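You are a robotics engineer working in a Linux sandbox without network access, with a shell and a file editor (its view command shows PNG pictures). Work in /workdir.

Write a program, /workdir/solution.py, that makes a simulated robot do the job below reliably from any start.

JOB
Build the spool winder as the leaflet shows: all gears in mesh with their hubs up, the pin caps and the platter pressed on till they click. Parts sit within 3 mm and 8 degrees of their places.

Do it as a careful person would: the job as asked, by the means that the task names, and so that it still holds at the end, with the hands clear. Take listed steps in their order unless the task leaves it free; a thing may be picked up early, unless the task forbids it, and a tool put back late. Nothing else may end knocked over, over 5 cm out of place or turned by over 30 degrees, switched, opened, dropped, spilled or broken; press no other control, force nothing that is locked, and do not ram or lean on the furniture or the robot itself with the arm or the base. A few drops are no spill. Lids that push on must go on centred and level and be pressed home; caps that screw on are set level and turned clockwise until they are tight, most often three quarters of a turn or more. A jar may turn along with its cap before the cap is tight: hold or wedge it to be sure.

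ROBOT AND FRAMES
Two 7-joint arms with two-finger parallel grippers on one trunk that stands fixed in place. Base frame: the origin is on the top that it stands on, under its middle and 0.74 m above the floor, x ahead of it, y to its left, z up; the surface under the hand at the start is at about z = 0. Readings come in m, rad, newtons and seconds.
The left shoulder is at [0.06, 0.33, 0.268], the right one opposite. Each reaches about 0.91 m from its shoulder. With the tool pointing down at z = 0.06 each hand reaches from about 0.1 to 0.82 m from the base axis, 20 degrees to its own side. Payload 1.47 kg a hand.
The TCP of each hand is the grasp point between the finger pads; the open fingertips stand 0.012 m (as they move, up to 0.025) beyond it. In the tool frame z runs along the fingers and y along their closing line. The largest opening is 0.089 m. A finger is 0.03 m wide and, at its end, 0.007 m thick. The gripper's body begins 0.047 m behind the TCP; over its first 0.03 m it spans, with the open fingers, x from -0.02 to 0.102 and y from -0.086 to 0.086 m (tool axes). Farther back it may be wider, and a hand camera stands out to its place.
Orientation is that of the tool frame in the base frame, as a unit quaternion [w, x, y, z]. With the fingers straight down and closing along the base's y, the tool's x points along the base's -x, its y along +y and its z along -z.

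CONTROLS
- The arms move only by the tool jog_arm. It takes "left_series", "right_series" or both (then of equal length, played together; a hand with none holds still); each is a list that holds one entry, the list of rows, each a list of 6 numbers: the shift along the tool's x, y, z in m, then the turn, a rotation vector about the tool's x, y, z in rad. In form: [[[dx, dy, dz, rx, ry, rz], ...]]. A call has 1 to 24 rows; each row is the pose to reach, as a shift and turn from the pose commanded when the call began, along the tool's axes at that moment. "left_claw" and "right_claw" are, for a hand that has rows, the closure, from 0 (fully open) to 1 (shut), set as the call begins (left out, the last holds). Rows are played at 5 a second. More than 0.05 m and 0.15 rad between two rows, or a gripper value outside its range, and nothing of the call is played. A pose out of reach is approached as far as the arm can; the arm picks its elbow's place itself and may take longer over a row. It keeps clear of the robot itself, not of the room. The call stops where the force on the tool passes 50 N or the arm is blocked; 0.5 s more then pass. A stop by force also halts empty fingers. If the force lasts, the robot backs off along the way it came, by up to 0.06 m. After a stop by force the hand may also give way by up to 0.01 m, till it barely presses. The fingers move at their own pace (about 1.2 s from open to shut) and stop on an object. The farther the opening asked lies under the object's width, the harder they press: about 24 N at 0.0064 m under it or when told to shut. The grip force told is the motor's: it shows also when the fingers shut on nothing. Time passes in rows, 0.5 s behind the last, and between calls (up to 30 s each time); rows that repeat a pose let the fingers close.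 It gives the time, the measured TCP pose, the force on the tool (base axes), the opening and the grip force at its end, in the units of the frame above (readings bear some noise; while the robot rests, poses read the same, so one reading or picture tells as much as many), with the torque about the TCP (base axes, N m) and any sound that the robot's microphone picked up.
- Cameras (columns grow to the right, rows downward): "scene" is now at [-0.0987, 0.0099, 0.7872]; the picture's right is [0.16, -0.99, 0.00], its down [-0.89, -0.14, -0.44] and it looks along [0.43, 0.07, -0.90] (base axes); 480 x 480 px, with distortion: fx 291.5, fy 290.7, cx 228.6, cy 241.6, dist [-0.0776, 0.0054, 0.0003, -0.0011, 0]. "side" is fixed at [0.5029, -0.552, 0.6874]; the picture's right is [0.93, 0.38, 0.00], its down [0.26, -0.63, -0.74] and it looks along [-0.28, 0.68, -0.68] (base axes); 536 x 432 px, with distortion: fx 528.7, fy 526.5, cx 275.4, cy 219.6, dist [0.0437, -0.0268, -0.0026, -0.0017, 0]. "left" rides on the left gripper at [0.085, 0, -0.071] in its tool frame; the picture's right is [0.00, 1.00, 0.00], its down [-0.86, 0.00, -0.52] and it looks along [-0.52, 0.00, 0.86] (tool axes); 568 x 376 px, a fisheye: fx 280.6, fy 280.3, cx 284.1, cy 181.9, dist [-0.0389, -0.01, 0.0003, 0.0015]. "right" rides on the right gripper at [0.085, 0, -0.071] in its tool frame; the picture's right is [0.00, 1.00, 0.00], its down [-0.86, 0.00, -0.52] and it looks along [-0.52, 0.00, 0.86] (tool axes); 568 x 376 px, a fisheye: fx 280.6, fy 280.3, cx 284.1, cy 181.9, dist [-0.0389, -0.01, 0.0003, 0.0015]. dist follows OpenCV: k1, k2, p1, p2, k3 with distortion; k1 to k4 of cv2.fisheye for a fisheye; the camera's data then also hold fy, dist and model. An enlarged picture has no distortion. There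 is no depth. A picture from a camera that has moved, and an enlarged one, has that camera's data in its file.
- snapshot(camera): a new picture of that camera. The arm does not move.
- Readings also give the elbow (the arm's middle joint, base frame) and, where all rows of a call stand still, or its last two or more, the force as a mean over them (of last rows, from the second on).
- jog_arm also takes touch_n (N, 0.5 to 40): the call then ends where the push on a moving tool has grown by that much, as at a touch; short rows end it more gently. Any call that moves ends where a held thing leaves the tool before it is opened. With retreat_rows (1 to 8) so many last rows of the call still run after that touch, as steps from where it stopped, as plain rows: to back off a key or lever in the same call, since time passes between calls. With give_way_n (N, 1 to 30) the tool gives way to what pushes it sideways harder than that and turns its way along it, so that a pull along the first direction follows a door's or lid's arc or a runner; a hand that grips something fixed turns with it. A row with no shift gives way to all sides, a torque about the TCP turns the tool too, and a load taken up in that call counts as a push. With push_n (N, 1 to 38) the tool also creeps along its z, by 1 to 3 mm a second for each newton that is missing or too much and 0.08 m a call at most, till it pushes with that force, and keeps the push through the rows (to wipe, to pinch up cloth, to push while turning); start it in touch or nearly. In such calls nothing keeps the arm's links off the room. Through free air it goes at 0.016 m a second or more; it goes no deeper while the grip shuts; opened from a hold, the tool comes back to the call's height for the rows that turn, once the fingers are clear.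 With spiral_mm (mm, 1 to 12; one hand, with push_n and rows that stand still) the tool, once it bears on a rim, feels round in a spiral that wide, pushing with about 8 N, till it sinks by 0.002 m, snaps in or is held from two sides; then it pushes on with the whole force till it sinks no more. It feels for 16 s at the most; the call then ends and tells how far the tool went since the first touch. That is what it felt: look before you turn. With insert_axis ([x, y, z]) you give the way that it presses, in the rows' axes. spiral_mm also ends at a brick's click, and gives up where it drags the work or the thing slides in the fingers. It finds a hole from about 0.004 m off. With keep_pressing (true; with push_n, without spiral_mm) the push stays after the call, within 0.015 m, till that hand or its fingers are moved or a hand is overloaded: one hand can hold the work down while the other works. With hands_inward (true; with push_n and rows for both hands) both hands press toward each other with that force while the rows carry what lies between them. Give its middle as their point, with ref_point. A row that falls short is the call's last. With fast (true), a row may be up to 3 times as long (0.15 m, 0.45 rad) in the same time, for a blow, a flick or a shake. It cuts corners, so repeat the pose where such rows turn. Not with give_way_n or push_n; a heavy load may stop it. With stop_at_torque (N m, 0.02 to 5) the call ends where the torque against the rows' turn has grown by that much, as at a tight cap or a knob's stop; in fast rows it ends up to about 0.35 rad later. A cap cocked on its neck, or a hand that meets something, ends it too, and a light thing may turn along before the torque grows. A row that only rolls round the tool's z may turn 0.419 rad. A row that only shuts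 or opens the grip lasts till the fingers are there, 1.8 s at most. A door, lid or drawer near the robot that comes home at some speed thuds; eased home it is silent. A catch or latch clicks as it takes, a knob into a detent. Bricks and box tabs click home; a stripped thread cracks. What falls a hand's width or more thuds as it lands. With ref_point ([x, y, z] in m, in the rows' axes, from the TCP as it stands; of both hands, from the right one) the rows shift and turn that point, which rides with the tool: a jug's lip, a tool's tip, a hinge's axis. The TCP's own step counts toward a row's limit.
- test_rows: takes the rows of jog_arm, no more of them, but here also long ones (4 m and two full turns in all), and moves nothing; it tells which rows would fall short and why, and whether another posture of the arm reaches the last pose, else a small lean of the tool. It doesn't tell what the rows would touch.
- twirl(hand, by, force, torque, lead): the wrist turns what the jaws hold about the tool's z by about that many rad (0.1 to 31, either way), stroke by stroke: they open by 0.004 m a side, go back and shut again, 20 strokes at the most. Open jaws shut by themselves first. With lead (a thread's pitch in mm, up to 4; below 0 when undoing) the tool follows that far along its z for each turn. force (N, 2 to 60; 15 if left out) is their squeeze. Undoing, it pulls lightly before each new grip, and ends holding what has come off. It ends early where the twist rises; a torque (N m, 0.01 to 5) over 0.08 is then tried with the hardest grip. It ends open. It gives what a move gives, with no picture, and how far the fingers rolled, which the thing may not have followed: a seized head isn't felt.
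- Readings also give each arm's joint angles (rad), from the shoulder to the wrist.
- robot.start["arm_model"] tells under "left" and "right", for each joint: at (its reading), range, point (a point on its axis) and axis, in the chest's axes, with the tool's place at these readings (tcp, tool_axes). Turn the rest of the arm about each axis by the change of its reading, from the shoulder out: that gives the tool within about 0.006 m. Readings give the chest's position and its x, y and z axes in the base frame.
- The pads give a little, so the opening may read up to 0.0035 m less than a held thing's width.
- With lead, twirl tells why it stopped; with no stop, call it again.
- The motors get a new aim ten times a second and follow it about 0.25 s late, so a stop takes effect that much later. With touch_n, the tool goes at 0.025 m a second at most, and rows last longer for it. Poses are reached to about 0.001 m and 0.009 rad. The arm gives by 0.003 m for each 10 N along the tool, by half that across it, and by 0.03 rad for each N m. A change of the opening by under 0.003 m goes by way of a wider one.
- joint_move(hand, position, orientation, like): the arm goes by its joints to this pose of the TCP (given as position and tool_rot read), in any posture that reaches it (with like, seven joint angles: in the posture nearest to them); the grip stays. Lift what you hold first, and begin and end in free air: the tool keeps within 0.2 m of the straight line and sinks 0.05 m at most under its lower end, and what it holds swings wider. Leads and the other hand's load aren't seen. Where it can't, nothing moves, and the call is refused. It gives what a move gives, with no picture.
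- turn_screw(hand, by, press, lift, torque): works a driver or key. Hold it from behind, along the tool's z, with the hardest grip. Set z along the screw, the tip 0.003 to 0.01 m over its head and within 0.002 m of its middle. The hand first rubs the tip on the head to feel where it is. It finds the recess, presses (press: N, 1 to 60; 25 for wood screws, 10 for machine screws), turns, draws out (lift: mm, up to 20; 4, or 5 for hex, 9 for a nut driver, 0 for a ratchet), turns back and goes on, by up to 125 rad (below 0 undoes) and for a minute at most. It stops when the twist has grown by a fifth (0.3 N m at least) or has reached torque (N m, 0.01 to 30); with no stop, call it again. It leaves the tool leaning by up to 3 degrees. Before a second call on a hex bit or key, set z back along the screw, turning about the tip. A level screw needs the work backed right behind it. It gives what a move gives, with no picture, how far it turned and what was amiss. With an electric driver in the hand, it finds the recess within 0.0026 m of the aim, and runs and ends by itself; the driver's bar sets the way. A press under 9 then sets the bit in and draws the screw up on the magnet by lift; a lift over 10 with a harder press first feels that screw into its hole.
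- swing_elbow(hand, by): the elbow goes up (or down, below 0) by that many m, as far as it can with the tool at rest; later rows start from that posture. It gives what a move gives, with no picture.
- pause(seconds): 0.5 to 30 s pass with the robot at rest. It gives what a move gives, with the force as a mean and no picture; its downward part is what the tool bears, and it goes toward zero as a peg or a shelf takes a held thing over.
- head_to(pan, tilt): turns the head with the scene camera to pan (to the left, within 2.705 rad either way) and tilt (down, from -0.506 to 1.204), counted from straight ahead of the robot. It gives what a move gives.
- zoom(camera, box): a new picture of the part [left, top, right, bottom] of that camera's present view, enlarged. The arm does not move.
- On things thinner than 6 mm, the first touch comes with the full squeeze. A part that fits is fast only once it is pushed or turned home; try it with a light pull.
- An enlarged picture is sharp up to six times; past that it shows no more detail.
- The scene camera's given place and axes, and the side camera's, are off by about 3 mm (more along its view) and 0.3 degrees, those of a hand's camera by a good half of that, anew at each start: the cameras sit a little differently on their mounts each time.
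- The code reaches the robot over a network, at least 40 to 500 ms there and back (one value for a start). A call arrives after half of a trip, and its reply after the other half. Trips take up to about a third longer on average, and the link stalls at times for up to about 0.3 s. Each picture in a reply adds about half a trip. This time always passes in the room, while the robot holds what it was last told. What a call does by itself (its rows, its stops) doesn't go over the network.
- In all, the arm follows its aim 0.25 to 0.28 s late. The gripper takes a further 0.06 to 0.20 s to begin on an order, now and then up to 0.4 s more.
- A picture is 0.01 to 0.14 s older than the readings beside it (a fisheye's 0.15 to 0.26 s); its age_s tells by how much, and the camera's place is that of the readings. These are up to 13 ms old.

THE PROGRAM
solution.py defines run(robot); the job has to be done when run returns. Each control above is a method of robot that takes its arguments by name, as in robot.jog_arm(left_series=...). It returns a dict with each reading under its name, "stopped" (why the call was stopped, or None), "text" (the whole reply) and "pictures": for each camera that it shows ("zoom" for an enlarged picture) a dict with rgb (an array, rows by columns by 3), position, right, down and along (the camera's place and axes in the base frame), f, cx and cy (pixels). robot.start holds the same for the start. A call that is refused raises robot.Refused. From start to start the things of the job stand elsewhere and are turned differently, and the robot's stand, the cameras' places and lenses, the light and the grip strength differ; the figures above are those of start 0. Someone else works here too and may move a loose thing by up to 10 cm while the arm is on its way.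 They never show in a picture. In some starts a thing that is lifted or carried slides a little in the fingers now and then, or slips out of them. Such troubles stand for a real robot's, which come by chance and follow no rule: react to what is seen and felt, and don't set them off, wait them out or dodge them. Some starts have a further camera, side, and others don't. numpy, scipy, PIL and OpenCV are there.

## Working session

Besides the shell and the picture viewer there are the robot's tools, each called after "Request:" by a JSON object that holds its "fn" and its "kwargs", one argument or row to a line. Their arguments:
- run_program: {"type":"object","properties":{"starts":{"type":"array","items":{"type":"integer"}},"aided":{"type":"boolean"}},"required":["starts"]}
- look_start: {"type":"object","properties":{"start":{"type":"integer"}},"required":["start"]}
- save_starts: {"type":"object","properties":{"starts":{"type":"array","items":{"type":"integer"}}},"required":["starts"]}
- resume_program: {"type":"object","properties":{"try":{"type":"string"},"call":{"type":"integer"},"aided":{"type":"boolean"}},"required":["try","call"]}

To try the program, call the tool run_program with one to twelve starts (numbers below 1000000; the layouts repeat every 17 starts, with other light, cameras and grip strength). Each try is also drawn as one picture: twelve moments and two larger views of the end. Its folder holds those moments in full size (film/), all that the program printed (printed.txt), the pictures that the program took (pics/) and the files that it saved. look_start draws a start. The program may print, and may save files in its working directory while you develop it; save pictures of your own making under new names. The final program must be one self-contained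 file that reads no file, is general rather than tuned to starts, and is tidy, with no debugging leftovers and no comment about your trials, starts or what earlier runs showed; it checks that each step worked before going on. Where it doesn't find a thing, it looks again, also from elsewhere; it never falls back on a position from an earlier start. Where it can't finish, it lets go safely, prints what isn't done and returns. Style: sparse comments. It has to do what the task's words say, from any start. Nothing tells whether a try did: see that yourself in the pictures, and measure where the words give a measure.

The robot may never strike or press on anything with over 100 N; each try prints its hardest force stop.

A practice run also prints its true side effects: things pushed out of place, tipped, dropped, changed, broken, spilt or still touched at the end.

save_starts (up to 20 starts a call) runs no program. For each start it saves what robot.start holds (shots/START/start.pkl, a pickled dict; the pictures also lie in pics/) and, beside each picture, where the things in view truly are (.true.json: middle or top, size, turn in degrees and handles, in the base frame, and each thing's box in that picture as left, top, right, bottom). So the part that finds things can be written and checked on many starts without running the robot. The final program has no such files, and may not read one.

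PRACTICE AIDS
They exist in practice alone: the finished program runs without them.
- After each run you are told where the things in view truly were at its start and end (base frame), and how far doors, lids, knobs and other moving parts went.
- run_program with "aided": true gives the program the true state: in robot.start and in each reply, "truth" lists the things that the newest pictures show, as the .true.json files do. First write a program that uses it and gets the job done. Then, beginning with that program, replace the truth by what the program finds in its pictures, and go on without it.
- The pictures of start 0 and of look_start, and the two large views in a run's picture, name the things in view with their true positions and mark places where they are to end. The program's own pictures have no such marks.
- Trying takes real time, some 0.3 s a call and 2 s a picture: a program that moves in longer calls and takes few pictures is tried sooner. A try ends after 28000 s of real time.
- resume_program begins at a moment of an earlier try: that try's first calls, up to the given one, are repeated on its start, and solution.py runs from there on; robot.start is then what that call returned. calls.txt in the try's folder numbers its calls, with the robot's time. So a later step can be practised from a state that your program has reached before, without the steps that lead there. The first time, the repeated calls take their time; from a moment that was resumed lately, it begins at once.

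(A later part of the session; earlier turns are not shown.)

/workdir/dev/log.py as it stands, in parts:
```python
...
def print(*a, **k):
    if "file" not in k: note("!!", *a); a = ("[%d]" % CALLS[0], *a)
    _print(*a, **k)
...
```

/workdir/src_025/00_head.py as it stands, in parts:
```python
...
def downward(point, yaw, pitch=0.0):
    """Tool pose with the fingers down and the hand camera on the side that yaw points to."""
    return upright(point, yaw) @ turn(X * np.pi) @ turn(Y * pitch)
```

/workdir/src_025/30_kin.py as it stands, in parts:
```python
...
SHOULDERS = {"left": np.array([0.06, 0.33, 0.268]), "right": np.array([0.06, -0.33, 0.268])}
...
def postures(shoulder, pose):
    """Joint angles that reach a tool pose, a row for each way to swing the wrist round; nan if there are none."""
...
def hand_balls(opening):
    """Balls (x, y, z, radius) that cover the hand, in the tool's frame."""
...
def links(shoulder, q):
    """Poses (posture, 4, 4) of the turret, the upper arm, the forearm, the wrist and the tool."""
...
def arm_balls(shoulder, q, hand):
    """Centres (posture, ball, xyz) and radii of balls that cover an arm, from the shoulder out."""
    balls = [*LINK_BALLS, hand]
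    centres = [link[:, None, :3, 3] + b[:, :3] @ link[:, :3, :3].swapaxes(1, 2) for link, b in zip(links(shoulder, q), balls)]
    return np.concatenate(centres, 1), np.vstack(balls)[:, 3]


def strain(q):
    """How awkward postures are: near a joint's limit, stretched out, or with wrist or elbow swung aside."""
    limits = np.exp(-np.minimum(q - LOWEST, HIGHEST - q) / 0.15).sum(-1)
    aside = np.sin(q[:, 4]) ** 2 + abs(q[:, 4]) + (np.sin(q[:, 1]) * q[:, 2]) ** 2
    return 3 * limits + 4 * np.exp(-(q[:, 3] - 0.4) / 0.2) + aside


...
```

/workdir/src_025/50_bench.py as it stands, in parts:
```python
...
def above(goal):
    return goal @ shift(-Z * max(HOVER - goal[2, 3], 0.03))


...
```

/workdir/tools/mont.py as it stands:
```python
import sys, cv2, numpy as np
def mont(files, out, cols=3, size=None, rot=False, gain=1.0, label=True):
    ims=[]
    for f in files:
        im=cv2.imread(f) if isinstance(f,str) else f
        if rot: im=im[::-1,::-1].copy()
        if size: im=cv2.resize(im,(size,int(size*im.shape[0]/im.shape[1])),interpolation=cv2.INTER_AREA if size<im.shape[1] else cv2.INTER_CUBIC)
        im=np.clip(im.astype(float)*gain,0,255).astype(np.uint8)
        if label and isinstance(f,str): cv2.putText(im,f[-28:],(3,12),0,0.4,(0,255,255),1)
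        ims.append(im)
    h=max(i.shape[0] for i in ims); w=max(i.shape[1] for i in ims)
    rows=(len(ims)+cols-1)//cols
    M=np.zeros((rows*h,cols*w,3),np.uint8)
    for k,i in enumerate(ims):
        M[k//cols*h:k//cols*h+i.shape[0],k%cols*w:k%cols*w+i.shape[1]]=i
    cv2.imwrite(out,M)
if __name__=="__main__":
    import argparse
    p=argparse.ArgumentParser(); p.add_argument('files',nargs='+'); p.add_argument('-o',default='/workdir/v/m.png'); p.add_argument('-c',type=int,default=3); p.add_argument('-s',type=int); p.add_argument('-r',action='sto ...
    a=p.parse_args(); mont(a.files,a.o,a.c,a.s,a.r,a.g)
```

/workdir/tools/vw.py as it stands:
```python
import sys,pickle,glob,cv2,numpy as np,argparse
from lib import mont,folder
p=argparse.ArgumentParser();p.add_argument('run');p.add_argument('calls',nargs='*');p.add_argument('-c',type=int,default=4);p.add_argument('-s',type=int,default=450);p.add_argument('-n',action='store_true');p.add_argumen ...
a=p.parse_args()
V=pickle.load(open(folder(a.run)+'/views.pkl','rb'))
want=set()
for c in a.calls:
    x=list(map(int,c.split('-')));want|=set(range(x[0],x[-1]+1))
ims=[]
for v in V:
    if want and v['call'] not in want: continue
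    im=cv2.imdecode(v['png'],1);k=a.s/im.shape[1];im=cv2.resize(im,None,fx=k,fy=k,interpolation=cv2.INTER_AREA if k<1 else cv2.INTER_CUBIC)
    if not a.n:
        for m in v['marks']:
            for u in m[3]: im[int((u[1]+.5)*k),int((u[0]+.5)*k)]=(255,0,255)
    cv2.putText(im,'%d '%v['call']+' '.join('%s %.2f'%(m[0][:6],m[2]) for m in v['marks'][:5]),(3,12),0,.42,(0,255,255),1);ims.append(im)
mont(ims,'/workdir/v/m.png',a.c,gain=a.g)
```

```bash
cd /workdir && cat > tools/lg.sh <<'E'
#!/bin/sh
# lg.sh START FROM TO [width] [q] -> compact log of the newest try on a start (START may be RRRsNN)
case $1 in *s*) f=$(ls -d /workdir/runs/*${1%s*}_start${1#*s} | tail -1);; *) f=$(ls -d /workdir/runs/*_start$1 | tail -1);; esac
Q='s/ q \[[^]]*\]//'; [ -n "$5" ] && Q=''
awk -v a=${2:-0} -v b=${3:-9999} '$1+0>=a && $1+0<=b' $f/log.txt | sed -E "s/ +/ /g; s/(left|right)_claw/c/; s/jog_a/j/; s/ 1 \[\] / /; s/; the commanded pose is now the measured one//; s/\[ /[/g; s/ \]/]/g; s/, / /g; s/'//g; $Q" | cut -c1-${4:-200}
E
tools/lg.sh 77 177 197; echo; tools/lg.sh 77 228 240; echo; tools/lg.sh 81 229 243; echo; tools/lg.sh 70 225 238
```

```text
 177 247 fit pin cap (252.5 -42.9 -0.1 y0.0 t0.0) q0.66
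 178 250 j r 9 [-1.52 -0.26 125.95] {c: 0.66} -> [252.1 -41.8 43.3] F [-0.1 -0.2 -0.1] w 0.0298 0.1 
 179 250 fit pin cap (252.9 -42.8 -0.2 y0.0 t0.0) q0.60
 180 252 j r 5 [-0.13 0.37 17.] {touch_n: 5} -> [252.4 -42.1 27.] F [0.2 -0.4 0.5] w 0.0298 0.1 
 181 253 j r 1 [0. 0. 0.] {c: 1.0} -> [252.4 -42.3 26.8] F [-0.8 0.0 -0.2] w 0.0179 27.6 
 182 253 fit pin cap (251.1 -43.9 0.0 y-0.0 t0.5) q0.45
 182 253 grasp (-0.7 -1.9 26.8 y119.8 t179.6) [251.16 -43.89 6.] TRUE [253. -44. 6.] y-173.0 t0 z0.0
 183 255 j r 8 [-0. 0. -142.95] -> [253. -43. 169.4] F [1.1 -0.2 -0.4] w 0.0145 24.8 
 183 255 == approach right load 5.5 (383.1 140.2 101.8 y170.3 t179.6) [0.96 0.38 0.01 1.72 -0. 1.04 -2.]
 184 257 joint r -> [382.8 140.2 169.] F [1.0 0.4 0.2] w 0.0145 24.3 
 185 257 fit pin cap (377.8 133.5 142.2 y50.4 t0.0) q0.14
 185 257 fit pin cap (377.6 133.5 142.4 y50.4 t0.5) q0.13
 185 257 !! pin cap: the pin cap does not sit in the fingers as it did
 185 257 == approach right load 5.4 (383.1 140.2 101.8 y170.3 t179.6) [0.96 0.38 0.01 1.72 -0. 1.04 -2.]
 186 259 joint r -> [383.1 140.2 170.] F [0.0 0.2 -0.4] w 0.0145 24.3 
 187 259 fit pin cap (378.3 132.2 143.2 y50.4 t0.2) q0.13
 187 259 fit pin cap (378.4 132.1 143.1 y50.4 t0.8) q0.14
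 187 259 !! pin cap: the pin cap does not sit in the fingers as it did
 187 259 == approach right load 6.2 (402.7 -125.7 27.2 y149.8 t179.6) [0.57 -0.17 -0.03 2.4 -0. 0.9 -2.08]
 188 263 joint r -> [402.4 -125.4 169.6] F [-0.2 -0.2 -0.7] w 0.0145 24.7 
 189 266 j r 9 [0.01 0.11 127.85] -> [401.6 -125.6 42.] F [0.6 0.1 -0.3] w 0.0145 24.6 
 190 269 j r 20 [-0.02 -0.22 30.] {touch_n: 3} -> [402.9 -124.7 23.6] F [-0.8 0.2 0.6] w 0.0145 24.4 TOUCH 
 191 270 j r 1 [0. 0. 0.] {c: 0.74} -> [403.1 -123.4 24.9] F [1.2 0.7 2.6] w 0.0228 0.1 
 192 272 j r 4 [-0. -0. -20.] -> [403. -125.7 43.6] F [-0.2 0.4 -0.3] w 0.0228 0.0 
 193 274 j r 7 [0. 0. -126.4] -> [402.1 -126.4 169.5] F [-0.2 -0.4 -0.2] w 0.0228 0.0 
 193 274 == survey for [pin cap]
 193 274 == approach left 0.4 (342.5 -127.5 250.0 y180.0 t180.0) [-1.02 0.2 0. 1.64 0. 1.3 2.12]
 194 277 joint r -> [349.9 -330.4 604.2] F [-0.2 -1.0 0.7] w 0.0228 0.1 
 195 281 joint l -> [342.3 -127.2 280.] F [0.5 -0.2 -0.6] w 0.0259 0.1 
 197 281 fallen pin cap [405.71 -120.61 6.47] t91 q0.67 True TRUE [406. -121. 9.] y148.0 t90 z-0.002
 197 281 == found [(pin c 166 116 0) (pin c 229 44 0) (platt 378 409 0) (ring  205 380 0) (pin c 408 -116 9)] (354.0 143.4 0.0 y170.5 t0.0) missing []
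 197 281 == approach left 13.2 (401.5 -125.7 31.7 y58.2 t145.6) [-1.04 0.92 -0.39 0.99 0.72 1.74 -2.41]

 228 345 j l 9 [0.71 -2.39 125.95] {c: 0.66} -> [254.1 -68.4 43.7] F [0.0 -0.4 0.3] w 0.03 0.0 
 229 345 fit pin cap (254.2 -69.0 -0.1 y0.0 t0.0) q0.71
 230 347 j l 5 [-0.14 0.13 17.] {touch_n: 5} -> [253.9 -69.1 27.4] F [1.1 -1.8 -0.2] w 0.03 0.0 
 231 348 j l 1 [0. 0. 0.] {c: 1.0} -> [254.4 -69.1 27.4] F [-0.7 0.8 -0.2] w 0.0176 27.8 
 232 348 fit pin cap (254.0 -68.9 0.0 y-0.0 t0.6) q0.53
 232 348 grasp (-0.1 0.5 27.4 y-105.0 t179.4) [253.92 -68.91 6.] TRUE [254. -69. 6.] y111.0 t0 z0.0
 233 351 j l 8 [0. 0. -142.95] -> [253.3 -69.3 170.] F [-0.2 0.4 -0.7] w 0.0176 27.9 
 233 351 == approach left load 5.2 (383.5 139.1 102.4 y-9.5 t179.4) [-0.54 -0.25 0.01 2.48 0. 0.9 -0.37]
 234 353 joint l -> [383.2 140.4 169.7] F [0.1 0.2 0.5] w 0.0015 23.7 
 234 353 !! pin cap: the pin cap slipped out of the fingers
 234 353 == approach left load 5.7 (432.9 -67.0 27.6 y-45.0 t179.4) [-0.79 0.29 -0.02 1.84 0. 1. -0.03]
 235 358 joint l -> [432.9 -64.6 170.] F [0.4 -0.1 -0.6] w 0.0015 24.0 
 236 361 j l 9 [0.12 0.08 127.39] -> [433.2 -67.1 41.9] F [-0.4 -0.4 -0.6] w 0.0015 23.5 
 237 364 j l 21 [-0.24 -0.17 30.] {touch_n: 3} -> [433.4 -66.5 24.5] F [-1.0 0.0 0.2] w 0.0015 24.3 TOUCH 
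 238 366 j l 1 [0. 0. 0.] {c: 0.7} -> [433.6 -66.9 25.3] F [-1.5 -1.2 2.0] w 0.0267 0.0 
 239 367 j l 5 [0. 0. -20.] -> [433.1 -67.2 44.] F [-0.7 0.3 -0.1] w 0.0267 0.1 
 240 369 j l 7 [-0. 0. -125.5] -> [433. -64.9 168.5] F [-0.1 -0.5 0.6] w 0.0267 0.0 
 240 369 == survey for [pin cap]
 240 369 == approach left 0.3 (432.5 -127.5 250.0 y-90.0 t180.0) [-0.89 0.4 -0. 1.36 0. 1.38 0.68]

 229 306 j l 9 [-1.52 5.42 125.95] {c: 0.66} -> [478.2 184.7 44.7] F [-0.8 -0.5 0.5] w 0.0296 0.1 
 230 306 fit pin cap (478.1 185.6 0.0 y0.0 t0.0) q0.72
 231 308 j l 5 [-0.75 -0.15 17.] {touch_n: 5} -> [477.5 185.7 27.6] F [-0.3 0.4 0.0] w 0.0296 0.1 
 232 309 j l 1 [0. 0. 0.] {c: 1.0} -> [477.5 185.7 27.6] F [0.0 -0.6 -0.5] w 0.0181 27.4 
 233 309 fit pin cap (477.2 185.3 0.0 y-0.0 t0.5) q0.50
 233 309 grasp (0.3 0.3 27.6 y-75.0 t179.6) [477.22 185.29 6.] TRUE [477. 187. 6.] y-72.0 t0 z0.0
 234 311 j l 8 [0. 0. -142.95] -> [476.9 185.7 170.3] F [0.3 0.1 -0.4] w 0.0181 27.8 
 234 311 == approach left load 5.5 (313.1 248.1 102.6 y-164.0 t179.6) [-0.31 -0.67 0. 2.79 0. 1.03 2.55]
 235 314 joint l -> [313.5 247.9 170.3] F [-0.1 -0.8 0.1] w 0.0015 23.5 
 235 314 !! pin cap: the pin cap slipped out of the fingers
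 235 314 == approach left load 5.5 (413.1 24.7 27.6 y-165.0 t179.6) [-0.64 0.06 -0.07 2.14 0. 0.95 2.17]
 236 319 joint l -> [414.1 25.2 170.3] F [-0.5 0.1 0.1] w 0.0007 23.3 
 237 322 j l 9 [0.1 0.06 127.4] -> [413.4 24.7 42.7] F [0.0 -0.3 -0.5] w 0.0007 23.0 
 238 326 j l 20 [-0.2 -0.11 30.] {touch_n: 3} -> [412.9 24.7 24.7] F [-0.6 0.6 0.0] w 0.0003 23.2 TOUCH 
 239 327 j l 1 [0. 0. 0.] {c: 0.7} -> [413.2 24.9 25.2] F [0.8 1.1 1.6] w 0.0269 0.1 
 240 328 j l 5 [0. 0. -20.] -> [412.6 24.3 43.5] F [0.1 0.0 -0.1] w 0.0269 0.0 
 241 330 j l 7 [0. 0. -125.3] -> [413.1 23.7 170.1] F [0.4 -0.1 0.9] w 0.0269 0.1 
 241 330 == survey for [pin cap]
 241 330 == approach left 0.1 (370.1 -17.4 250.0 y-135.0 t180.0) [-0.84 -0.04 0. 1.94 0. 1.25 1.51]
 242 332 joint l -> [370. -17.8 280.4] F [0.4 0.1 0.3] w 0.0269 0.2 

 225 296 j r 9 [1.79 3.75 125.95] {c: 0.66} -> [355.8 -84. 44.5] F [0.1 -0.3 0.4] w 0.0297 0.1 
 226 296 fit pin cap (356.3 -83.3 -0.3 y0.0 t0.0) q0.68
 227 298 j r 5 [-1.11 -1.05 17.] {touch_n: 5} -> [356.4 -83.8 26.4] F [0.3 0.1 -0.2] w 0.0297 0.0 
 228 300 j r 1 [0. 0. 0.] {c: 1.0} -> [356.3 -83.7 26.4] F [1.0 -0.4 0.1] w 0.0177 28.0 
 229 300 fit pin cap (356.0 -85.5 0.0 y0.0 t0.6) q0.51
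 229 300 grasp (1.1 1.5 26.4 y-45.0 t179.3) [355.92 -85.44 6.] TRUE [356. -84. 6.] y103.0 t0 z0.0
 230 302 j r 8 [0. 0. -142.95] -> [356.2 -85.9 170.7] F [-0.3 -0.1 0.2] w 0.0177 28.4 
 230 302 == approach right load 5.7 (294.8 139.3 101.4 y91.3 t179.3) [1.13 0.25 -0.03 1.9 0. 1.01 -0.49]
 231 305 joint r -> [294.9 140. 169.8] F [0.1 -0.3 -0.2] w 0.0 22.5 
 231 305 !! pin cap: the pin cap slipped out of the fingers
 231 305 == approach right load 5.4 (435.9 -70.3 27.6 y75.0 t179.3) [0.85 0.04 -0.24 2.17 0. 0.94 -0.7]
 232 309 joint r -> [436.1 -67.3 169.9] F [-0.5 0.2 -0.6] w 0.0 21.6 
 233 312 j r 9 [-0.19 -0.01 127.36] -> [438. -69.6 43.3] F [-0.4 -0.2 0.6] w 0.0 22.4 
 234 316 j r 21 [0.38 0.03 30.] {touch_n: 3} -> [436. -70.2 24.7] F [-0.4 -0.5 0.3] w 0.0 22.0 TOUCH 
 235 317 j r 1 [0. 0. 0.] {c: 0.7} -> [436.1 -69.8 25.3] F [0.3 -0.1 1.9] w 0.0268 0.0 
 236 318 j r 4 [0. 0. -20.] -> [436.5 -68.4 43.4] F [-0.1 -0.2 -0.3] w 0.0268 0.0 
 237 320 j r 7 [-0. 0. -125.3] -> [435.8 -69.5 170.8] F [1.0 -0.6 -0.3] w 0.0268 0.0 
 237 320 == survey for [pin cap]
 237 320 == approach right 0.1 (437.5 -10.0 250.0 y90.0 t180.0) [0.7 0.06 -0. 1.82 0. 1.26 -0.87]
 238 321 joint r -> [437.4 -9.4 280.7] F [0.4 -0.2 0.0] w 0.0268 0.1 
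```

```bash
cd /workdir && tools/lg.sh 60 222 231; echo; tools/lg.sh 60 240 266; tools/lg.sh 60 283 292; cd tools && python3 vw.py 25s77 182 185 218 221 -c 4 -s 380 && cp ../v/m.png ../v/a.png && python3 vw.py 25s60 229 240 259 263 289 298 -c 4 -s 380 && python3 - <<E
import cv2,numpy as np
a=cv2.imread('/workdir/v/a.png');b=cv2.imread('/workdir/v/m.png');cv2.imwrite('/workdir/v/m.png',np.vstack([a,b]))
E
```

```text
 222 325 j r 9 [0.19 -2.38 125.95] {c: 0.66} -> [165.6 114.9 43.9] F [0.1 0.2 0.5] w 0.0302 0.1 
 223 325 fit pin cap (165.3 115.2 -0.2 y0.0 t0.0) q0.59
 224 327 j r 5 [0.64 -0.49 17.] {touch_n: 5} -> [165.6 115.5 27.1] F [0.1 -0.1 0.2] w 0.0302 0.0 
 225 329 j r 1 [0. 0. 0.] {c: 1.0} -> [165.6 115.5 27.2] F [0.1 -0.1 0.1] w 0.0178 27.8 
 226 329 fit pin cap (163.9 116.4 0.0 y-0.0 t0.4) q0.47
 226 329 grasp (-0.6 -1.8 27.2 y44.9 t179.6) [163.99 116.37 6.] TRUE [168. 117. 6.] y84.0 t0 z0.0
 227 331 j r 8 [0. 0. -142.95] -> [165.7 114.4 170.2] F [0.7 0.2 -0.3] w 0.0178 28.2 
 227 331 == approach right load 5.4 (345.4 174.2 102.2 y110.2 t179.6) [1.05 0.41 0. 1.67 -0. 1.05 -0.87]
 228 334 joint r -> [346.2 173.7 170.6] F [0.9 0.2 -1.0] w 0.0178 27.9 
 229 334 fit pin cap (349.3 168.9 143.4 y65.4 t0.0) q0.06
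 229 334 fit pin cap (349.5 168.7 143.0 y65.4 t1.1) q0.08
 229 334 !! pin cap: the pin cap does not sit in the fingers as it did
 229 334 == approach right load 5.2 (345.4 174.2 102.2 y110.2 t179.6) [1.05 0.41 0. 1.67 -0. 1.05 -0.87]
 230 335 joint r -> [345.7 173.6 170.6] F [0.3 0.0 -0.1] w 0.0178 28.0 
 231 335 fit pin cap (349.3 169.6 143.4 y65.3 t0.2) q0.08
 231 335 fit pin cap (349.3 169.4 142.8 y65.3 t0.2) q0.08
 231 335 !! pin cap: the pin cap does not sit in the fingers as it did
 231 335 == approach right load 6.2 (466.5 -71.7 27.2 y104.9 t179.6) [0.52 0.1 0.04 2.1 -0. 0.94 -1.27]

 240 353 fallen pin cap [467.32 -72.78 3.34] t6 q0.60 True TRUE [466. -69. 6.] y144.0 t0 z0.0
 240 353 == found [(platt 379 405 0) (ring  206 375 0) (pin c 466 -71 1)] (354.4 145.1 0.0 y170.3 t0.0) missing []
 240 353 == approach left 2.8 (469.2 -73.9 31.0 y-26.3 t170.0) [-1.23 0.26 0.43 1.97 -0.03 0.79 -0.35]
 241 364 joint r -> [349.9 -330.7 604.8] F [-0.1 0.1 0.0] w 0.0225 0.1 
 242 366 joint l -> [445.6 -67.5 167.5] F [-0.2 0.1 0.0] w 0.0262 0.0 
 243 366 fit pin cap (465.7 -67.0 1.0 y-0.8 t6.4) q0.35
 244 368 j l 9 [-1.83 -3.81 121.84] {c: 0.66} -> [466.9 -69.2 47.7] F [-0.3 0.1 0.4] w 0.0302 0.0 
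 245 368 fit pin cap (465.9 -67.5 0.9 y-0.8 t6.4) q0.53
 246 370 j l 5 [0.32 0.41 17.04] {touch_n: 5} -> [469.6 -70.1 30.7] F [-0.4 0.4 -0.1] w 0.0302 0.1 
 247 372 j l 1 [0. 0. 0.] {c: 1.0} -> [469.7 -70.1 30.8] F [-0.6 0.1 -0.1] w 0.0176 27.8 
 248 374 j l 5 [3.41 -0.58 -19.7] -> [469.9 -69.9 50.7] F [0.2 0.4 0.5] w 0.0176 28.2 
 249 376 j l 6 [0. -0. -119.05] -> [449.5 -64.5 168.3] F [-0.6 0.3 -0.5] w 0.0176 27.5 
 249 376 == approach left load 6.9 (466.0 -133.5 30.1 y-55.2 t164.1) [-0.67 0.25 -0.18 2.01 0.02 0.61 0.12]
 250 379 joint l -> [443.6 -102.4 164.4] F [-0.1 -0.2 0.0] w 0.0176 27.5 
 251 382 j l 9 [4.12 -0.01 125.46] -> [465.8 -133.5 44.4] F [0.0 -0.8 0.6] w 0.0176 27.6 
 252 385 j l 20 [-8.23 0.03 28.85] {touch_n: 3} -> [466.1 -133.3 32.4] F [0.3 0.3 0.0] w 0.0176 27.8 TOUCH 
 253 386 j l 1 [0. 0. 0.] {c: 0.75} -> [466.6 -133.1 32.4] F [-0.4 -0.1 0.0] w 0.0228 0.1 
 254 388 j l 4 [-0. 0. -20.] -> [462.4 -128.7 51.2] F [-1.0 -0.6 -0.7] w 0.0228 0.2 
 255 389 j l 6 [0. -0. -118.38] -> [443.2 -102.2 165.4] F [0.0 -0.3 0.4] w 0.0228 0.1 
 255 389 == survey for [pin cap]
 255 389 == approach right 0.2 (507.4 -90.1 250.0 y45.0 t180.0) [0.49 0.1 -0. 1.77 0. 1.27 -0.29]
 256 392 joint l -> [368.7 -59.5 780.5] F [0.6 -0.2 -0.4] w 0.0228 0.0 
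 257 394 joint r -> [506.7 -89.8 279.5] F [0.5 0.3 0.8] w 0.0225 0.1 
 259 394 fallen pin cap [462.2 -132.67 3.48] t180 q0.60 True TRUE [465. -132. 6.] y114.0 t0 z0.0
 259 394 == found [(platt 379 405 0) (ring  206 375 0) (pin c 463 -132 12)] (354.4 145.1 0.0 y170.3 t0.0) missing []
 259 394 == approach right 8.7 (466.0 -123.6 28.6 y-110.2 t134.2) [0.95 1.06 -0.42 0.85 -0.07 1.96 2.52]
 260 407 joint r -> [501.6 -28.9 127.8] F [0.5 -0.1 0.3] w 0.0225 0.0 
 261 407 fit pin cap (466.9 -131.0 12.0 y180.0 t179.7) q0.39
 262 410 j r 9 [-1.53 -3.35 121.] {c: 0.66} -> [474. -110.1 42.5] F [0.0 -0.6 0.0] w 0.0301 0.1 
 263 410 fit pin cap (467.1 -130.7 12.1 y180.0 t179.7) q0.29
 263 410 !! pin cap: the pin cap is no longer where it was
 264 412 j r 5 [0. 0. -20.] -> [479.2 -96.9 55.3] F [1.4 0.4 -0.3] w 0.0301 0.0 
 265 414 j r 6 [0. 0. -114.34] -> [507.5 -19.9 135.5] F [-0.7 0.5 -1.2] w 0.0301 0.1 
 265 414 == survey for [pin cap]
 283 427 fit pin cap (463.1 -129.6 -0.1 y0.0 t0.0) q0.68
 284 429 j r 5 [-0.13 0.13 17.] {touch_n: 5} -> [463.1 -129.7 27.3] F [0.1 -0.8 -0.5] w 0.0301 0.1 
 285 431 j r 1 [0. 0. 0.] {c: 1.0} -> [463.1 -129.7 27.4] F [0.7 -1.6 -0.6] w 0.0178 28.3 
 286 431 fit pin cap (463.8 -128.6 0.0 y-0.0 t0.4) q0.49
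 286 431 grasp (0.2 -1.3 27.4 y-29.9 t179.4) [463.85 -128.59 6.] TRUE [466. -131. 6.] y114.0 t0 z0.0
 287 434 j r 8 [0. 0. -142.95] -> [463.4 -129.9 171.3] F [0.3 0.7 -0.6] w 0.0178 27.9 
 287 434 == approach right load 5.3 (345.4 173.7 102.4 y110.4 t179.4) [1.06 0.42 -0. 1.65 0. 1.08 -0.87]
 288 436 joint r -> [346.1 174.7 170.5] F [-0.3 0.1 0.7] w 0.0178 28.2 
 289 436 fit pin cap (349.5 169.7 143.1 y140.5 t0.3) q0.08
 289 436 fit pin cap (349.5 169.9 143.4 y140.5 t1.0) q0.09
 289 436 !! pin cap: the pin cap does not sit in the fingers as it did
 289 436 == approach right load 6.4 (465.8 -131.3 27.4 y150.1 t179.4) [1.21 0.02 -0.75 2.2 0. 0.93 -2.16]
 290 441 joint r -> [465.6 -130.4 170.5] F [-0.1 -0.2 0.1] w 0.0178 27.9 
 291 444 j r 9 [-0.1 -0.11 127.61] -> [466.5 -131.3 42.2] F [0.8 -0.8 -0.6] w 0.0178 28.2 
 292 447 j r 20 [0.2 0.22 30.] {touch_n: 3} -> [466.2 -131.2 27.2] F [-0.7 0.7 0.3] w 0.0178 28.1 TOUCH 
```

View /workdir/v/m.png

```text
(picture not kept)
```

```bash
cd /workdir
tools/lg.sh 85 300 340 190 | grep -v "== survey"; echo; tools/lg.sh 64 113 126 190
```

```text
 300 486 joint l -> [370.7 299.8 169.3] F [-0.4 -1.0 0.6] w 0.0257 0.0 
 301 486 fit platter (367.3 303.6 0.1 y-0.9 t0.0) q0.61
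 302 489 j l 7 [-2.32 -4.57 92.5] {c: 0.3} -> [369.8 303.1 77.8] F [-0.3 -0.3 -0.6] w 0.0614 0.1 
 303 489 fit platter (363.9 303.4 0.0 y-30.2 t0.0) q0.03
 303 489 !! platter: the platter is no longer where it was
 304 492 j l 5 [0. 0. -20.] -> [366.5 303.2 99.2] F [0.0 0.3 -0.1] w 0.0614 0.1 
 305 494 j l 4 [0. 0. -72.5] -> [367.7 302.5 171.4] F [0.6 0.4 0.7] w 0.0614 0.1 
 309 494 == found [(platt 428 371 0)] (305.6 22.9 0.0 y41.0 t0.0) missing []
 309 494 ===== platter
 309 494 == approach left 4.3 (428.2 371.2 39.5 y29.9 t180.0) [1.11 -0.45 -0.95 2.47 -0.43 0.99 -0.06]
 310 498 joint l -> [428.7 371. 170.8] F [-0.3 0.5 -0.6] w 0.0614 0.1 
 311 498 fit platter (424.1 374.9 0.2 y-0.4 t0.0) q0.60
 312 501 j l 7 [-1.74 -5.25 92.5] {c: 0.3} -> [423.1 374.2 76.1] F [0.8 -0.1 -0.3] w 0.0614 0.1 
 313 501 fit platter (424.4 375.6 0.0 y-0.7 t0.0) q0.54
 314 505 j l 10 [0.61 -0.51 38.] {touch_n: 5} -> [424.1 365.3 48.1] F [0.5 -0.5 0.4] w 0.0614 0.1 stopped in row 10 (left hand): the arm was blocked (forearm on something outside) {the left 
 314 505 !! platter: the left arm met something
 315 507 j l 4 [0. 0. -20.] -> [424.4 364.5 67.6] F [0.3 0.1 -0.3] w 0.0614 0.1 {hardest press of base trunk or arm so far: 49 N stops so far: 1}
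 316 509 j l 6 [0. 0. -101.9] -> [422.6 362.9 170.9] F [-0.1 -0.6 -0.2] w 0.0614 0.1 {hardest press of base trunk or arm so far: 49 N stops so far: 1}
 316 509 ===== platter
 316 509 == approach left 4.8 (424.4 375.6 39.5 y-0.7 t180.0) [1.1 -0.45 -0.93 2.48 -0.43 0.99 0.49]
 317 511 joint l -> [424.8 375. 170.3] F [-0.7 0.7 -0.4] w 0.0614 0.0 {hardest press of base trunk or arm so far: 49 N stops so far: 1}
 318 511 fit platter (426.2 372.5 0.1 y0.4 t0.0) q0.60
 319 514 j l 7 [1.88 3.13 92.5] {c: 0.3} -> [424.8 372. 77.9] F [0.8 -0.4 0.2] w 0.0614 0.1 {hardest press of base trunk or arm so far: 49 N stops so far: 1}
 320 514 fit platter (426.6 372.7 -0.0 y0.3 t0.0) q0.55
 321 518 j l 10 [0.32 -0.21 38.] {touch_n: 5} -> [426.3 374.2 49.2] F [0.8 0.9 0.5] w 0.0614 0.0 stopped in row 10 (left hand): the arm was blocked (forearm on something outside) {the left f
 321 518 !! platter: the left arm met something
 322 519 j l 5 [0. 0. -20.] -> [425.9 373.4 68.1] F [-0.9 -0.6 1.2] w 0.0614 0.0 {hardest press of base trunk or arm so far: 52 N stops so far: 2}
 323 521 j l 6 [0. 0. -100.8] -> [426.7 371.4 169.4] F [-0.7 0.6 -0.1] w 0.0614 0.1 {hardest press of base trunk or arm so far: 52 N stops so far: 2}
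 323 521 ===== platter
 323 521 == approach left 4.5 (426.6 372.7 39.5 y0.3 t180.0) [1.11 -0.45 -0.94 2.47 -0.43 0.99 0.46]
 324 523 joint l -> [426.6 372.4 170.3] F [-0.7 -0.2 0.0] w 0.0614 0.1 {hardest press of base trunk or arm so far: 52 N stops so far: 2}
 325 523 fit platter (426.4 372.4 0.1 y0.3 t0.0) q0.61
 326 526 j l 7 [-0.2 0.27 92.5] {c: 0.3} -> [426.3 372.6 78.4] F [0.3 0.6 -0.6] w 0.0614 0.0 {hardest press of base trunk or arm so far: 52 N stops so far: 2}
 327 526 fit platter (426.4 372.8 -0.0 y0.4 t0.0) q0.56
 328 530 j l 10 [-0.01 -0.34 38.] {touch_n: 5} -> [426.4 363. 48.6] F [-1.3 0.3 -0.4] w 0.0614 0.1 stopped in row 10 (left hand): the arm was blocked (forearm on something outside) {the left
 328 530 !! platter: the left arm met something
 329 532 j l 5 [-0. 0. -20.] -> [425.9 362. 69.1] F [-0.6 0.4 0.5] w 0.0614 0.1 {hardest press of base trunk or arm so far: 52 N stops so far: 3}
 330 534 j l 6 [0. 0. -101.4] -> [424.6 362.5 170.6] F [0.9 -0.1 -0.8] w 0.0614 0.1 {hardest press of base trunk or arm so far: 52 N stops so far: 3}
 330 534 ===== platter
 330 534 == approach left 5.3 (426.4 372.8 39.5 y-119.6 t180.0) [1.11 -0.45 -0.94 2.47 -0.43 0.99 2.55]
 331 537 joint l -> [426.1 372.9 170.3] F [0.1 -0.4 -0.7] w 0.0614 0.0 {hardest press of base trunk or arm so far: 52 N stops so far: 3}
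 332 537 fit platter (423.9 363.8 -0.0 y0.4 t0.0) q0.61
 333 541 j l 7 [9.03 -2.26 92.5] {c: 0.3} -> [424.3 362.9 79.4] F [-0.2 0.2 -0.5] w 0.0614 0.0 {hardest press of base trunk or arm so far: 52 N stops so far: 3}
 334 541 fit platter (424.3 364.0 -0.0 y0.5 t0.0) q0.59
 335 544 j l 10 [-0.38 -0.23 38.] {touch_n: 5} -> [424.3 362.9 38.4] F [0.0 -0.7 -0.8] w 0.0614 0.0 {hardest press of base trunk or arm so far: 52 N stops so far: 3}
 336 546 j l 1 [0. 0. 0.] {c: 1.0} -> [424.3 363. 38.6] F [-0.3 0.3 -0.3] w 0.0493 27.0 {hardest press of base trunk or arm so far: 52 N stops so far: 3}
 337 546 fit platter (426.6 362.9 0.0 y0.4 t0.1) q0.53
 337 546 grasp (-1.1 -1.8 38.6 y-120.2 t179.6) [426.58 362.85 24.] TRUE [426. 366. 24.] y1.0 t0 z0.0
 338 549 j l 7 [0. 0. -130.5] -> [424.9 363.6 169.7] F [-0.5 0.3 -0.1] w 0.0493 27.1 {hardest press of base trunk or arm so far: 52 N stops so far: 3}
 338 549 == approach left load 2.7 (307.0 21.1 120.6 y10.8 t179.6) [-0.86 -0.17 -0.03 2.4 -0. 0.92 -1.09]
 339 552 joint l -> [409.6 174. 190.6] F [0.5 0.3 -0.7] w 0.0493 26.6 {hardest press of base trunk or arm so far: 52 N stops so far: 3}
 340 555 joint l -> [306.7 20.6 170.7] F [0.0 -0.4 -0.1] w 0.0493 27.3 {hardest press of base trunk or arm so far: 52 N stops so far: 3}

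 113 144 fallen bush [446.42 55.88 0.82] t84 q0.62 True TRUE [446. 55. 6.] y-130.0 t90 z-0.002
 113 144 == found [(pin c 475 183 0) (pin c 360 79 0) (bush 316 105 0) (plane 32 126 0) (plane 263 -34 0) (plane 367 368 0) (pin c 471 440 0) (platt 371 511 0) (ring  178 448 0) (bush 437 62
 113 144 == approach right 13.6 (449.4 51.5 29.9 y-41.2 t145.6) [0.2 0.57 0.28 1.58 0.42 1.28 1.]
 114 152 joint l -> [368.2 -58.3 780.9] F [-0.9 -0.3 -0.2] w 0.0169 0.1 
 115 154 joint r -> [516.8 -166.2 408.3] F [0.0 -0.8 -0.3] w 0.0168 0.1 
 116 156 joint r -> [509.2 -1.4 146.3] F [-0.6 -1.2 -1.4] w 0.0168 0.1 
 117 156 fit bush (444.9 55.6 5.9 y-44.6 t83.5) q0.39
 118 159 j r 8 [8.11 -0.08 114.92] {c: 0.73} -> [465.2 38. 45.9] F [0.6 -0.2 -0.1] w 0.0238 0.1 
 119 159 fit bush (450.2 51.4 5.9 y-44.6 t83.5) q0.27
 120 161 j r 5 [5.62 -0.33 15.82] {touch_n: 5} -> [462.9 40.6 29.5] F [-0.1 -0.1 0.7] w 0.0238 0.0 
 121 162 j r 1 [0. 0. 0.] {c: 1.0} -> [463.4 40.2 30.3] F [1.2 -0.4 1.6] w 0.0 19.4 
 122 164 j r 1 [0. 0. 0.] {c: 0.73} -> [462.3 41.3 29.8] F [0.4 -0.8 -0.1] w 0.0241 0.1 
 122 164 !! bush: the fingers missed the bush
 123 166 j r 5 [0. 0. -20.] -> [471.1 32.8 45.9] F [0.6 -0.9 0.1] w 0.0241 0.1 
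 124 168 j r 7 [-0. 0. -123.62] -> [524.8 -13.6 147.7] F [-0.2 -0.1 0.0] w 0.0241 0.1 
 124 168 == approach right 15.3 (462.2 40.9 29.9 y138.8 t145.6) [0.23 0.59 0.22 1.53 0.43 1.32 -2.17]
 125 172 joint r -> [521.6 -11.1 145.9] F [0.5 0.8 0.6] w 0.0241 0.0 
 126 172 fit bush (436.3 63.6 6.0 y-44.6 t83.5) q0.36
```

```bash
cd /workdir && grep "== room" runs/025_start85/log.txt; tools/lg.sh 85 310 316 330 q | grep -v fit | sed 's/{hardest.*//' ; tools/lg.sh 85 331 336 200 q | grep -v fit| sed 's/{hardest.*//'; cat tools/lib.py | head -60
```

```text
   3     8 == room [ 182.5  482.5 -242.5  425.   485. ]
 310 498 joint l -> [428.7 371. 170.8] F [-0.3 0.5 -0.6] w 0.0614 0.1 q [-1.1 -0.5 1. 2.5 0.4 1. 0.1] 
 312 501 j l 7 [-1.74 -5.25 92.5] {c: 0.3} -> [423.1 374.2 76.1] F [0.8 -0.1 -0.3] w 0.0614 0.1 q [-1.3 -0.2 1.2 2.6 0.3 0.6 0.2] 
 314 505 j l 10 [0.61 -0.51 38.] {touch_n: 5} -> [424.1 365.3 48.1] F [0.5 -0.5 0.4] w 0.0614 0.1 q [-1.4 0.1 1.3 2.6 -0.2 0.5 0.6] stopped in row 10 (left hand): the arm was blocked (forearm on something outside) {the left forearm leant on something up to 49 N:  hardest press of base trunk or arm so far: 49 N stops so far: 1}
 314 505 !! platter: the left arm met something
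 315 507 j l 4 [0. 0. -20.] -> [424.4 364.5 67.6] F [0.3 0.1 -0.3] w 0.0614 0.1 q [-1.3 -0.1 1.3 2.6 0.2 0.6 0.3] 
 316 509 j l 6 [0. 0. -101.9] -> [422.6 362.9 170.9] F [-0.1 -0.6 -0.2] w 0.0614 0.1 q [-1.1 -0.5 0.9 2.5 0.4 1. 0.1] 
 316 509 ===== platter
 316 509 == approach left 4.8 (424.4 375.6 39.5 y-0.7 t180.0) [1.1 -0.45 -0.93 2.48 -0.43 0.99 0.49]
 331 537 joint l -> [426.1 372.9 170.3] F [0.1 -0.4 -0.7] w 0.0614 0.0 q [-1. -0.4 0.9 2.5 0.4 1. -2.5] 
 333 541 j l 7 [9.03 -2.26 92.5] {c: 0.3} -> [424.3 362.9 79.4] F [-0.2 0.2 -0.5] w 0.0614 0.0 q [-1.1 -0.1 1.1 2.6 0.2 0.6 -2.3] 
 335 544 j l 10 [-0.38 -0.23 38.] {touch_n: 5} -> [424.3 362.9 38.4] F [0.0 -0.7 -0.8] w 0.0614 0.0 q [-1.2 0.1 1. 2.6 -0.2 0.5 -2.] 
 336 546 j l 1 [0. 0. 0.] {c: 1.0} -> [424.3 363. 38.6] F [-0.3 0.3 -0.3] w 0.0493 27.0 q [-1.2 0.1 1. 2.6 -0.2 0.5 -2.] 
import sys,pickle,glob,time; sys.path[:0]=['/workdir/tools']
exec(compile(''.join(open(f).read() for f in sorted(glob.glob('/workdir/src/*.py'))),'/workdir/solution.py','exec'))
from mont import mont
from lay import truth
np.set_printoptions(precision=2,suppress=True,linewidth=190)
def ps(p): return "(%.1f %.1f %.1f y%.1f t%.1f)" % (*(origin(p) * 1e3), np.degrees(yaw_of(p)), np.degrees(tilt_of(p)))
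def folder(run):
    """'s24' = newest try on start 24; 13 or '13' = run 13; '18s24' = both"""
    a,_,b=str(run).partition('s')
    return sorted(glob.glob('/workdir/runs/%s_start%s'%('%03d'%int(a) if a else '*',b or '*')))[-1]
def views(run):
    V={}
    for v in pickle.load(open(folder(run)+'/views.pkl','rb')):
        V[v['call']]=v
    return V
def mkview(v):
    SH={s.name:s for s in (BASE,SUN,BUSH,PLANET,CAP,RING,PLATTER)}
    def sh(n,r):
        if n in SH: return SH[n]
        half=r/MM-30; return Shape("fingers",[Block([(half + x, y, z) for x, z in ((0.5, -1), (10, -1), (24, 60), (0.5, 60)) for y in (-15, 15)], 2)],[(half+30,60)],(0,0,0))
    return View(dict(v,rgb=cv2.imdecode(v['png'],1)[...,::-1]),v['pose'],[(sh(n,r),p) for n,r,p in v['screens']])
NAMES = {"winder base": BASE, "sun gear": SUN, "bronze bush": BUSH, "planet gear": PLANET, "pin cap": CAP, "ring gear": RING, "spool platter": PLATTER}
def true_parts(s):
    return [(NAMES[t['name']],upright([*t['centre'][:2],0],np.radians(t['yaw']-90))@shift(-X*.0045*(t['name']=='winder base'))) for t in truth(s%17) if t['name'] in NAMES]
```

```bash
cd /workdir/tools && python3 - <<'E'
from lib import *
sh=SHOULDERS['left']; sn=np.array([-1,1,-1,1,-1,1,-1])
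def ymax(q):
    c,r=arm_balls(sh,np.array([q]),hand_balls(.06)); y=c[0,:,1]+r; return y.max().round(4),y.argmax(), links(sh,np.array([q]))[2,0,:3,3]
for q in ([-1.1,-0.5,1.,2.5,0.4,1.,0.1],[-1.3,-0.2,1.2,2.6,0.3,0.6,0.2],[-1.4,0.1,1.3,2.6,-0.2,0.5,0.6],[-1.2,0.1,1.,2.6,-0.2,0.5,-2.]):
    print(q,ymax(sn*q))
goal=downward(np.array([.4282,.3712,.0395]),np.radians(29.9))
lo,hi=postures(sh,goal),postures(sh,above(goal))
for k,(a,b) in enumerate(zip(lo,hi)):
    if np.isfinite(a+b).all(): print(k,a,b,ymax(a)[0],ymax(b)[0],(strain(a[None])+strain(b[None])).round(2))
E
grep -l "leant on" ../runs/02[2-5]*/log.txt
```

```text
[-1.1, -0.5, 1.0, 2.5, 0.4, 1.0, 0.1] (np.float64(0.4323), np.int64(54), array([0.05, 0.21, 0.54]))
[-1.3, -0.2, 1.2, 2.6, 0.3, 0.6, 0.2] (np.float64(0.4586), np.int64(54), array([0.1 , 0.28, 0.56]))
[-1.4, 0.1, 1.3, 2.6, -0.2, 0.5, 0.6] (np.float64(0.5033), np.int64(5), array([0.12, 0.36, 0.56]))
[-1.2, 0.1, 1.0, 2.6, -0.2, 0.5, -2.0] (np.float64(0.5058), np.int64(5), array([0.12, 0.37, 0.56]))
0 [-0.58  0.63  0.93  2.09  2.41 -0.79 -2.85] [-0.92  0.65  1.44  1.99  2.43 -1.16 -2.85] 0.494 0.494 [8.56]
2 [-0.83  0.98  1.34  2.17  1.98 -1.08 -2.5 ] [ 2.22 -1.12 -1.39  2.06  2.05 -1.51 -2.5 ] 0.5085 0.5085 [9.83]
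11 [ 1.61  0.62 -1.42  2.53  0.97  0.77 -1.11] [-1.29 -0.9   1.21  2.42  0.87  1.29 -1.11] 0.6347 0.6688 [4.77]
13 [ 1.43  0.24 -1.26  2.59  0.48  0.52 -0.76] [-0.89 -0.45  0.95  2.47  0.43  0.99 -0.76] 0.5457 0.5694 [1.66]
15 [ 0.11  0.06 -0.    2.61  0.    0.47 -0.41] [ 0.11 -0.26  0.    2.49  0.    0.91 -0.41] 0.4774 0.4669 [0.11]
17 [-1.21  0.24  1.26  2.59 -0.48  0.52 -0.06] [ 1.11 -0.45 -0.95  2.47 -0.43  0.99 -0.06] 0.4482 0.4482 [1.66]
19 [-1.39  0.62  1.42  2.53 -0.97  0.77  0.29] [ 1.51 -0.9  -1.21  2.42 -0.87  1.29  0.29] 0.4482 0.4482 [4.77]
26 [ 1.05  0.98 -1.34  2.17 -1.98 -1.08  1.68] [-1.99 -1.12  1.39  2.06 -2.05 -1.51  1.68] 0.6328 0.6369 [9.66]
28 [ 0.81  0.63 -0.93  2.09 -2.41 -0.79  2.03] [ 1.15  0.65 -1.44  1.99 -2.43 -1.16  2.03] 0.5746 0.5981 [6.99]
../runs/022_start55/log.txt
../runs/024_start87/log.txt
../runs/024_start91/log.txt
../runs/025_start85/log.txt
```

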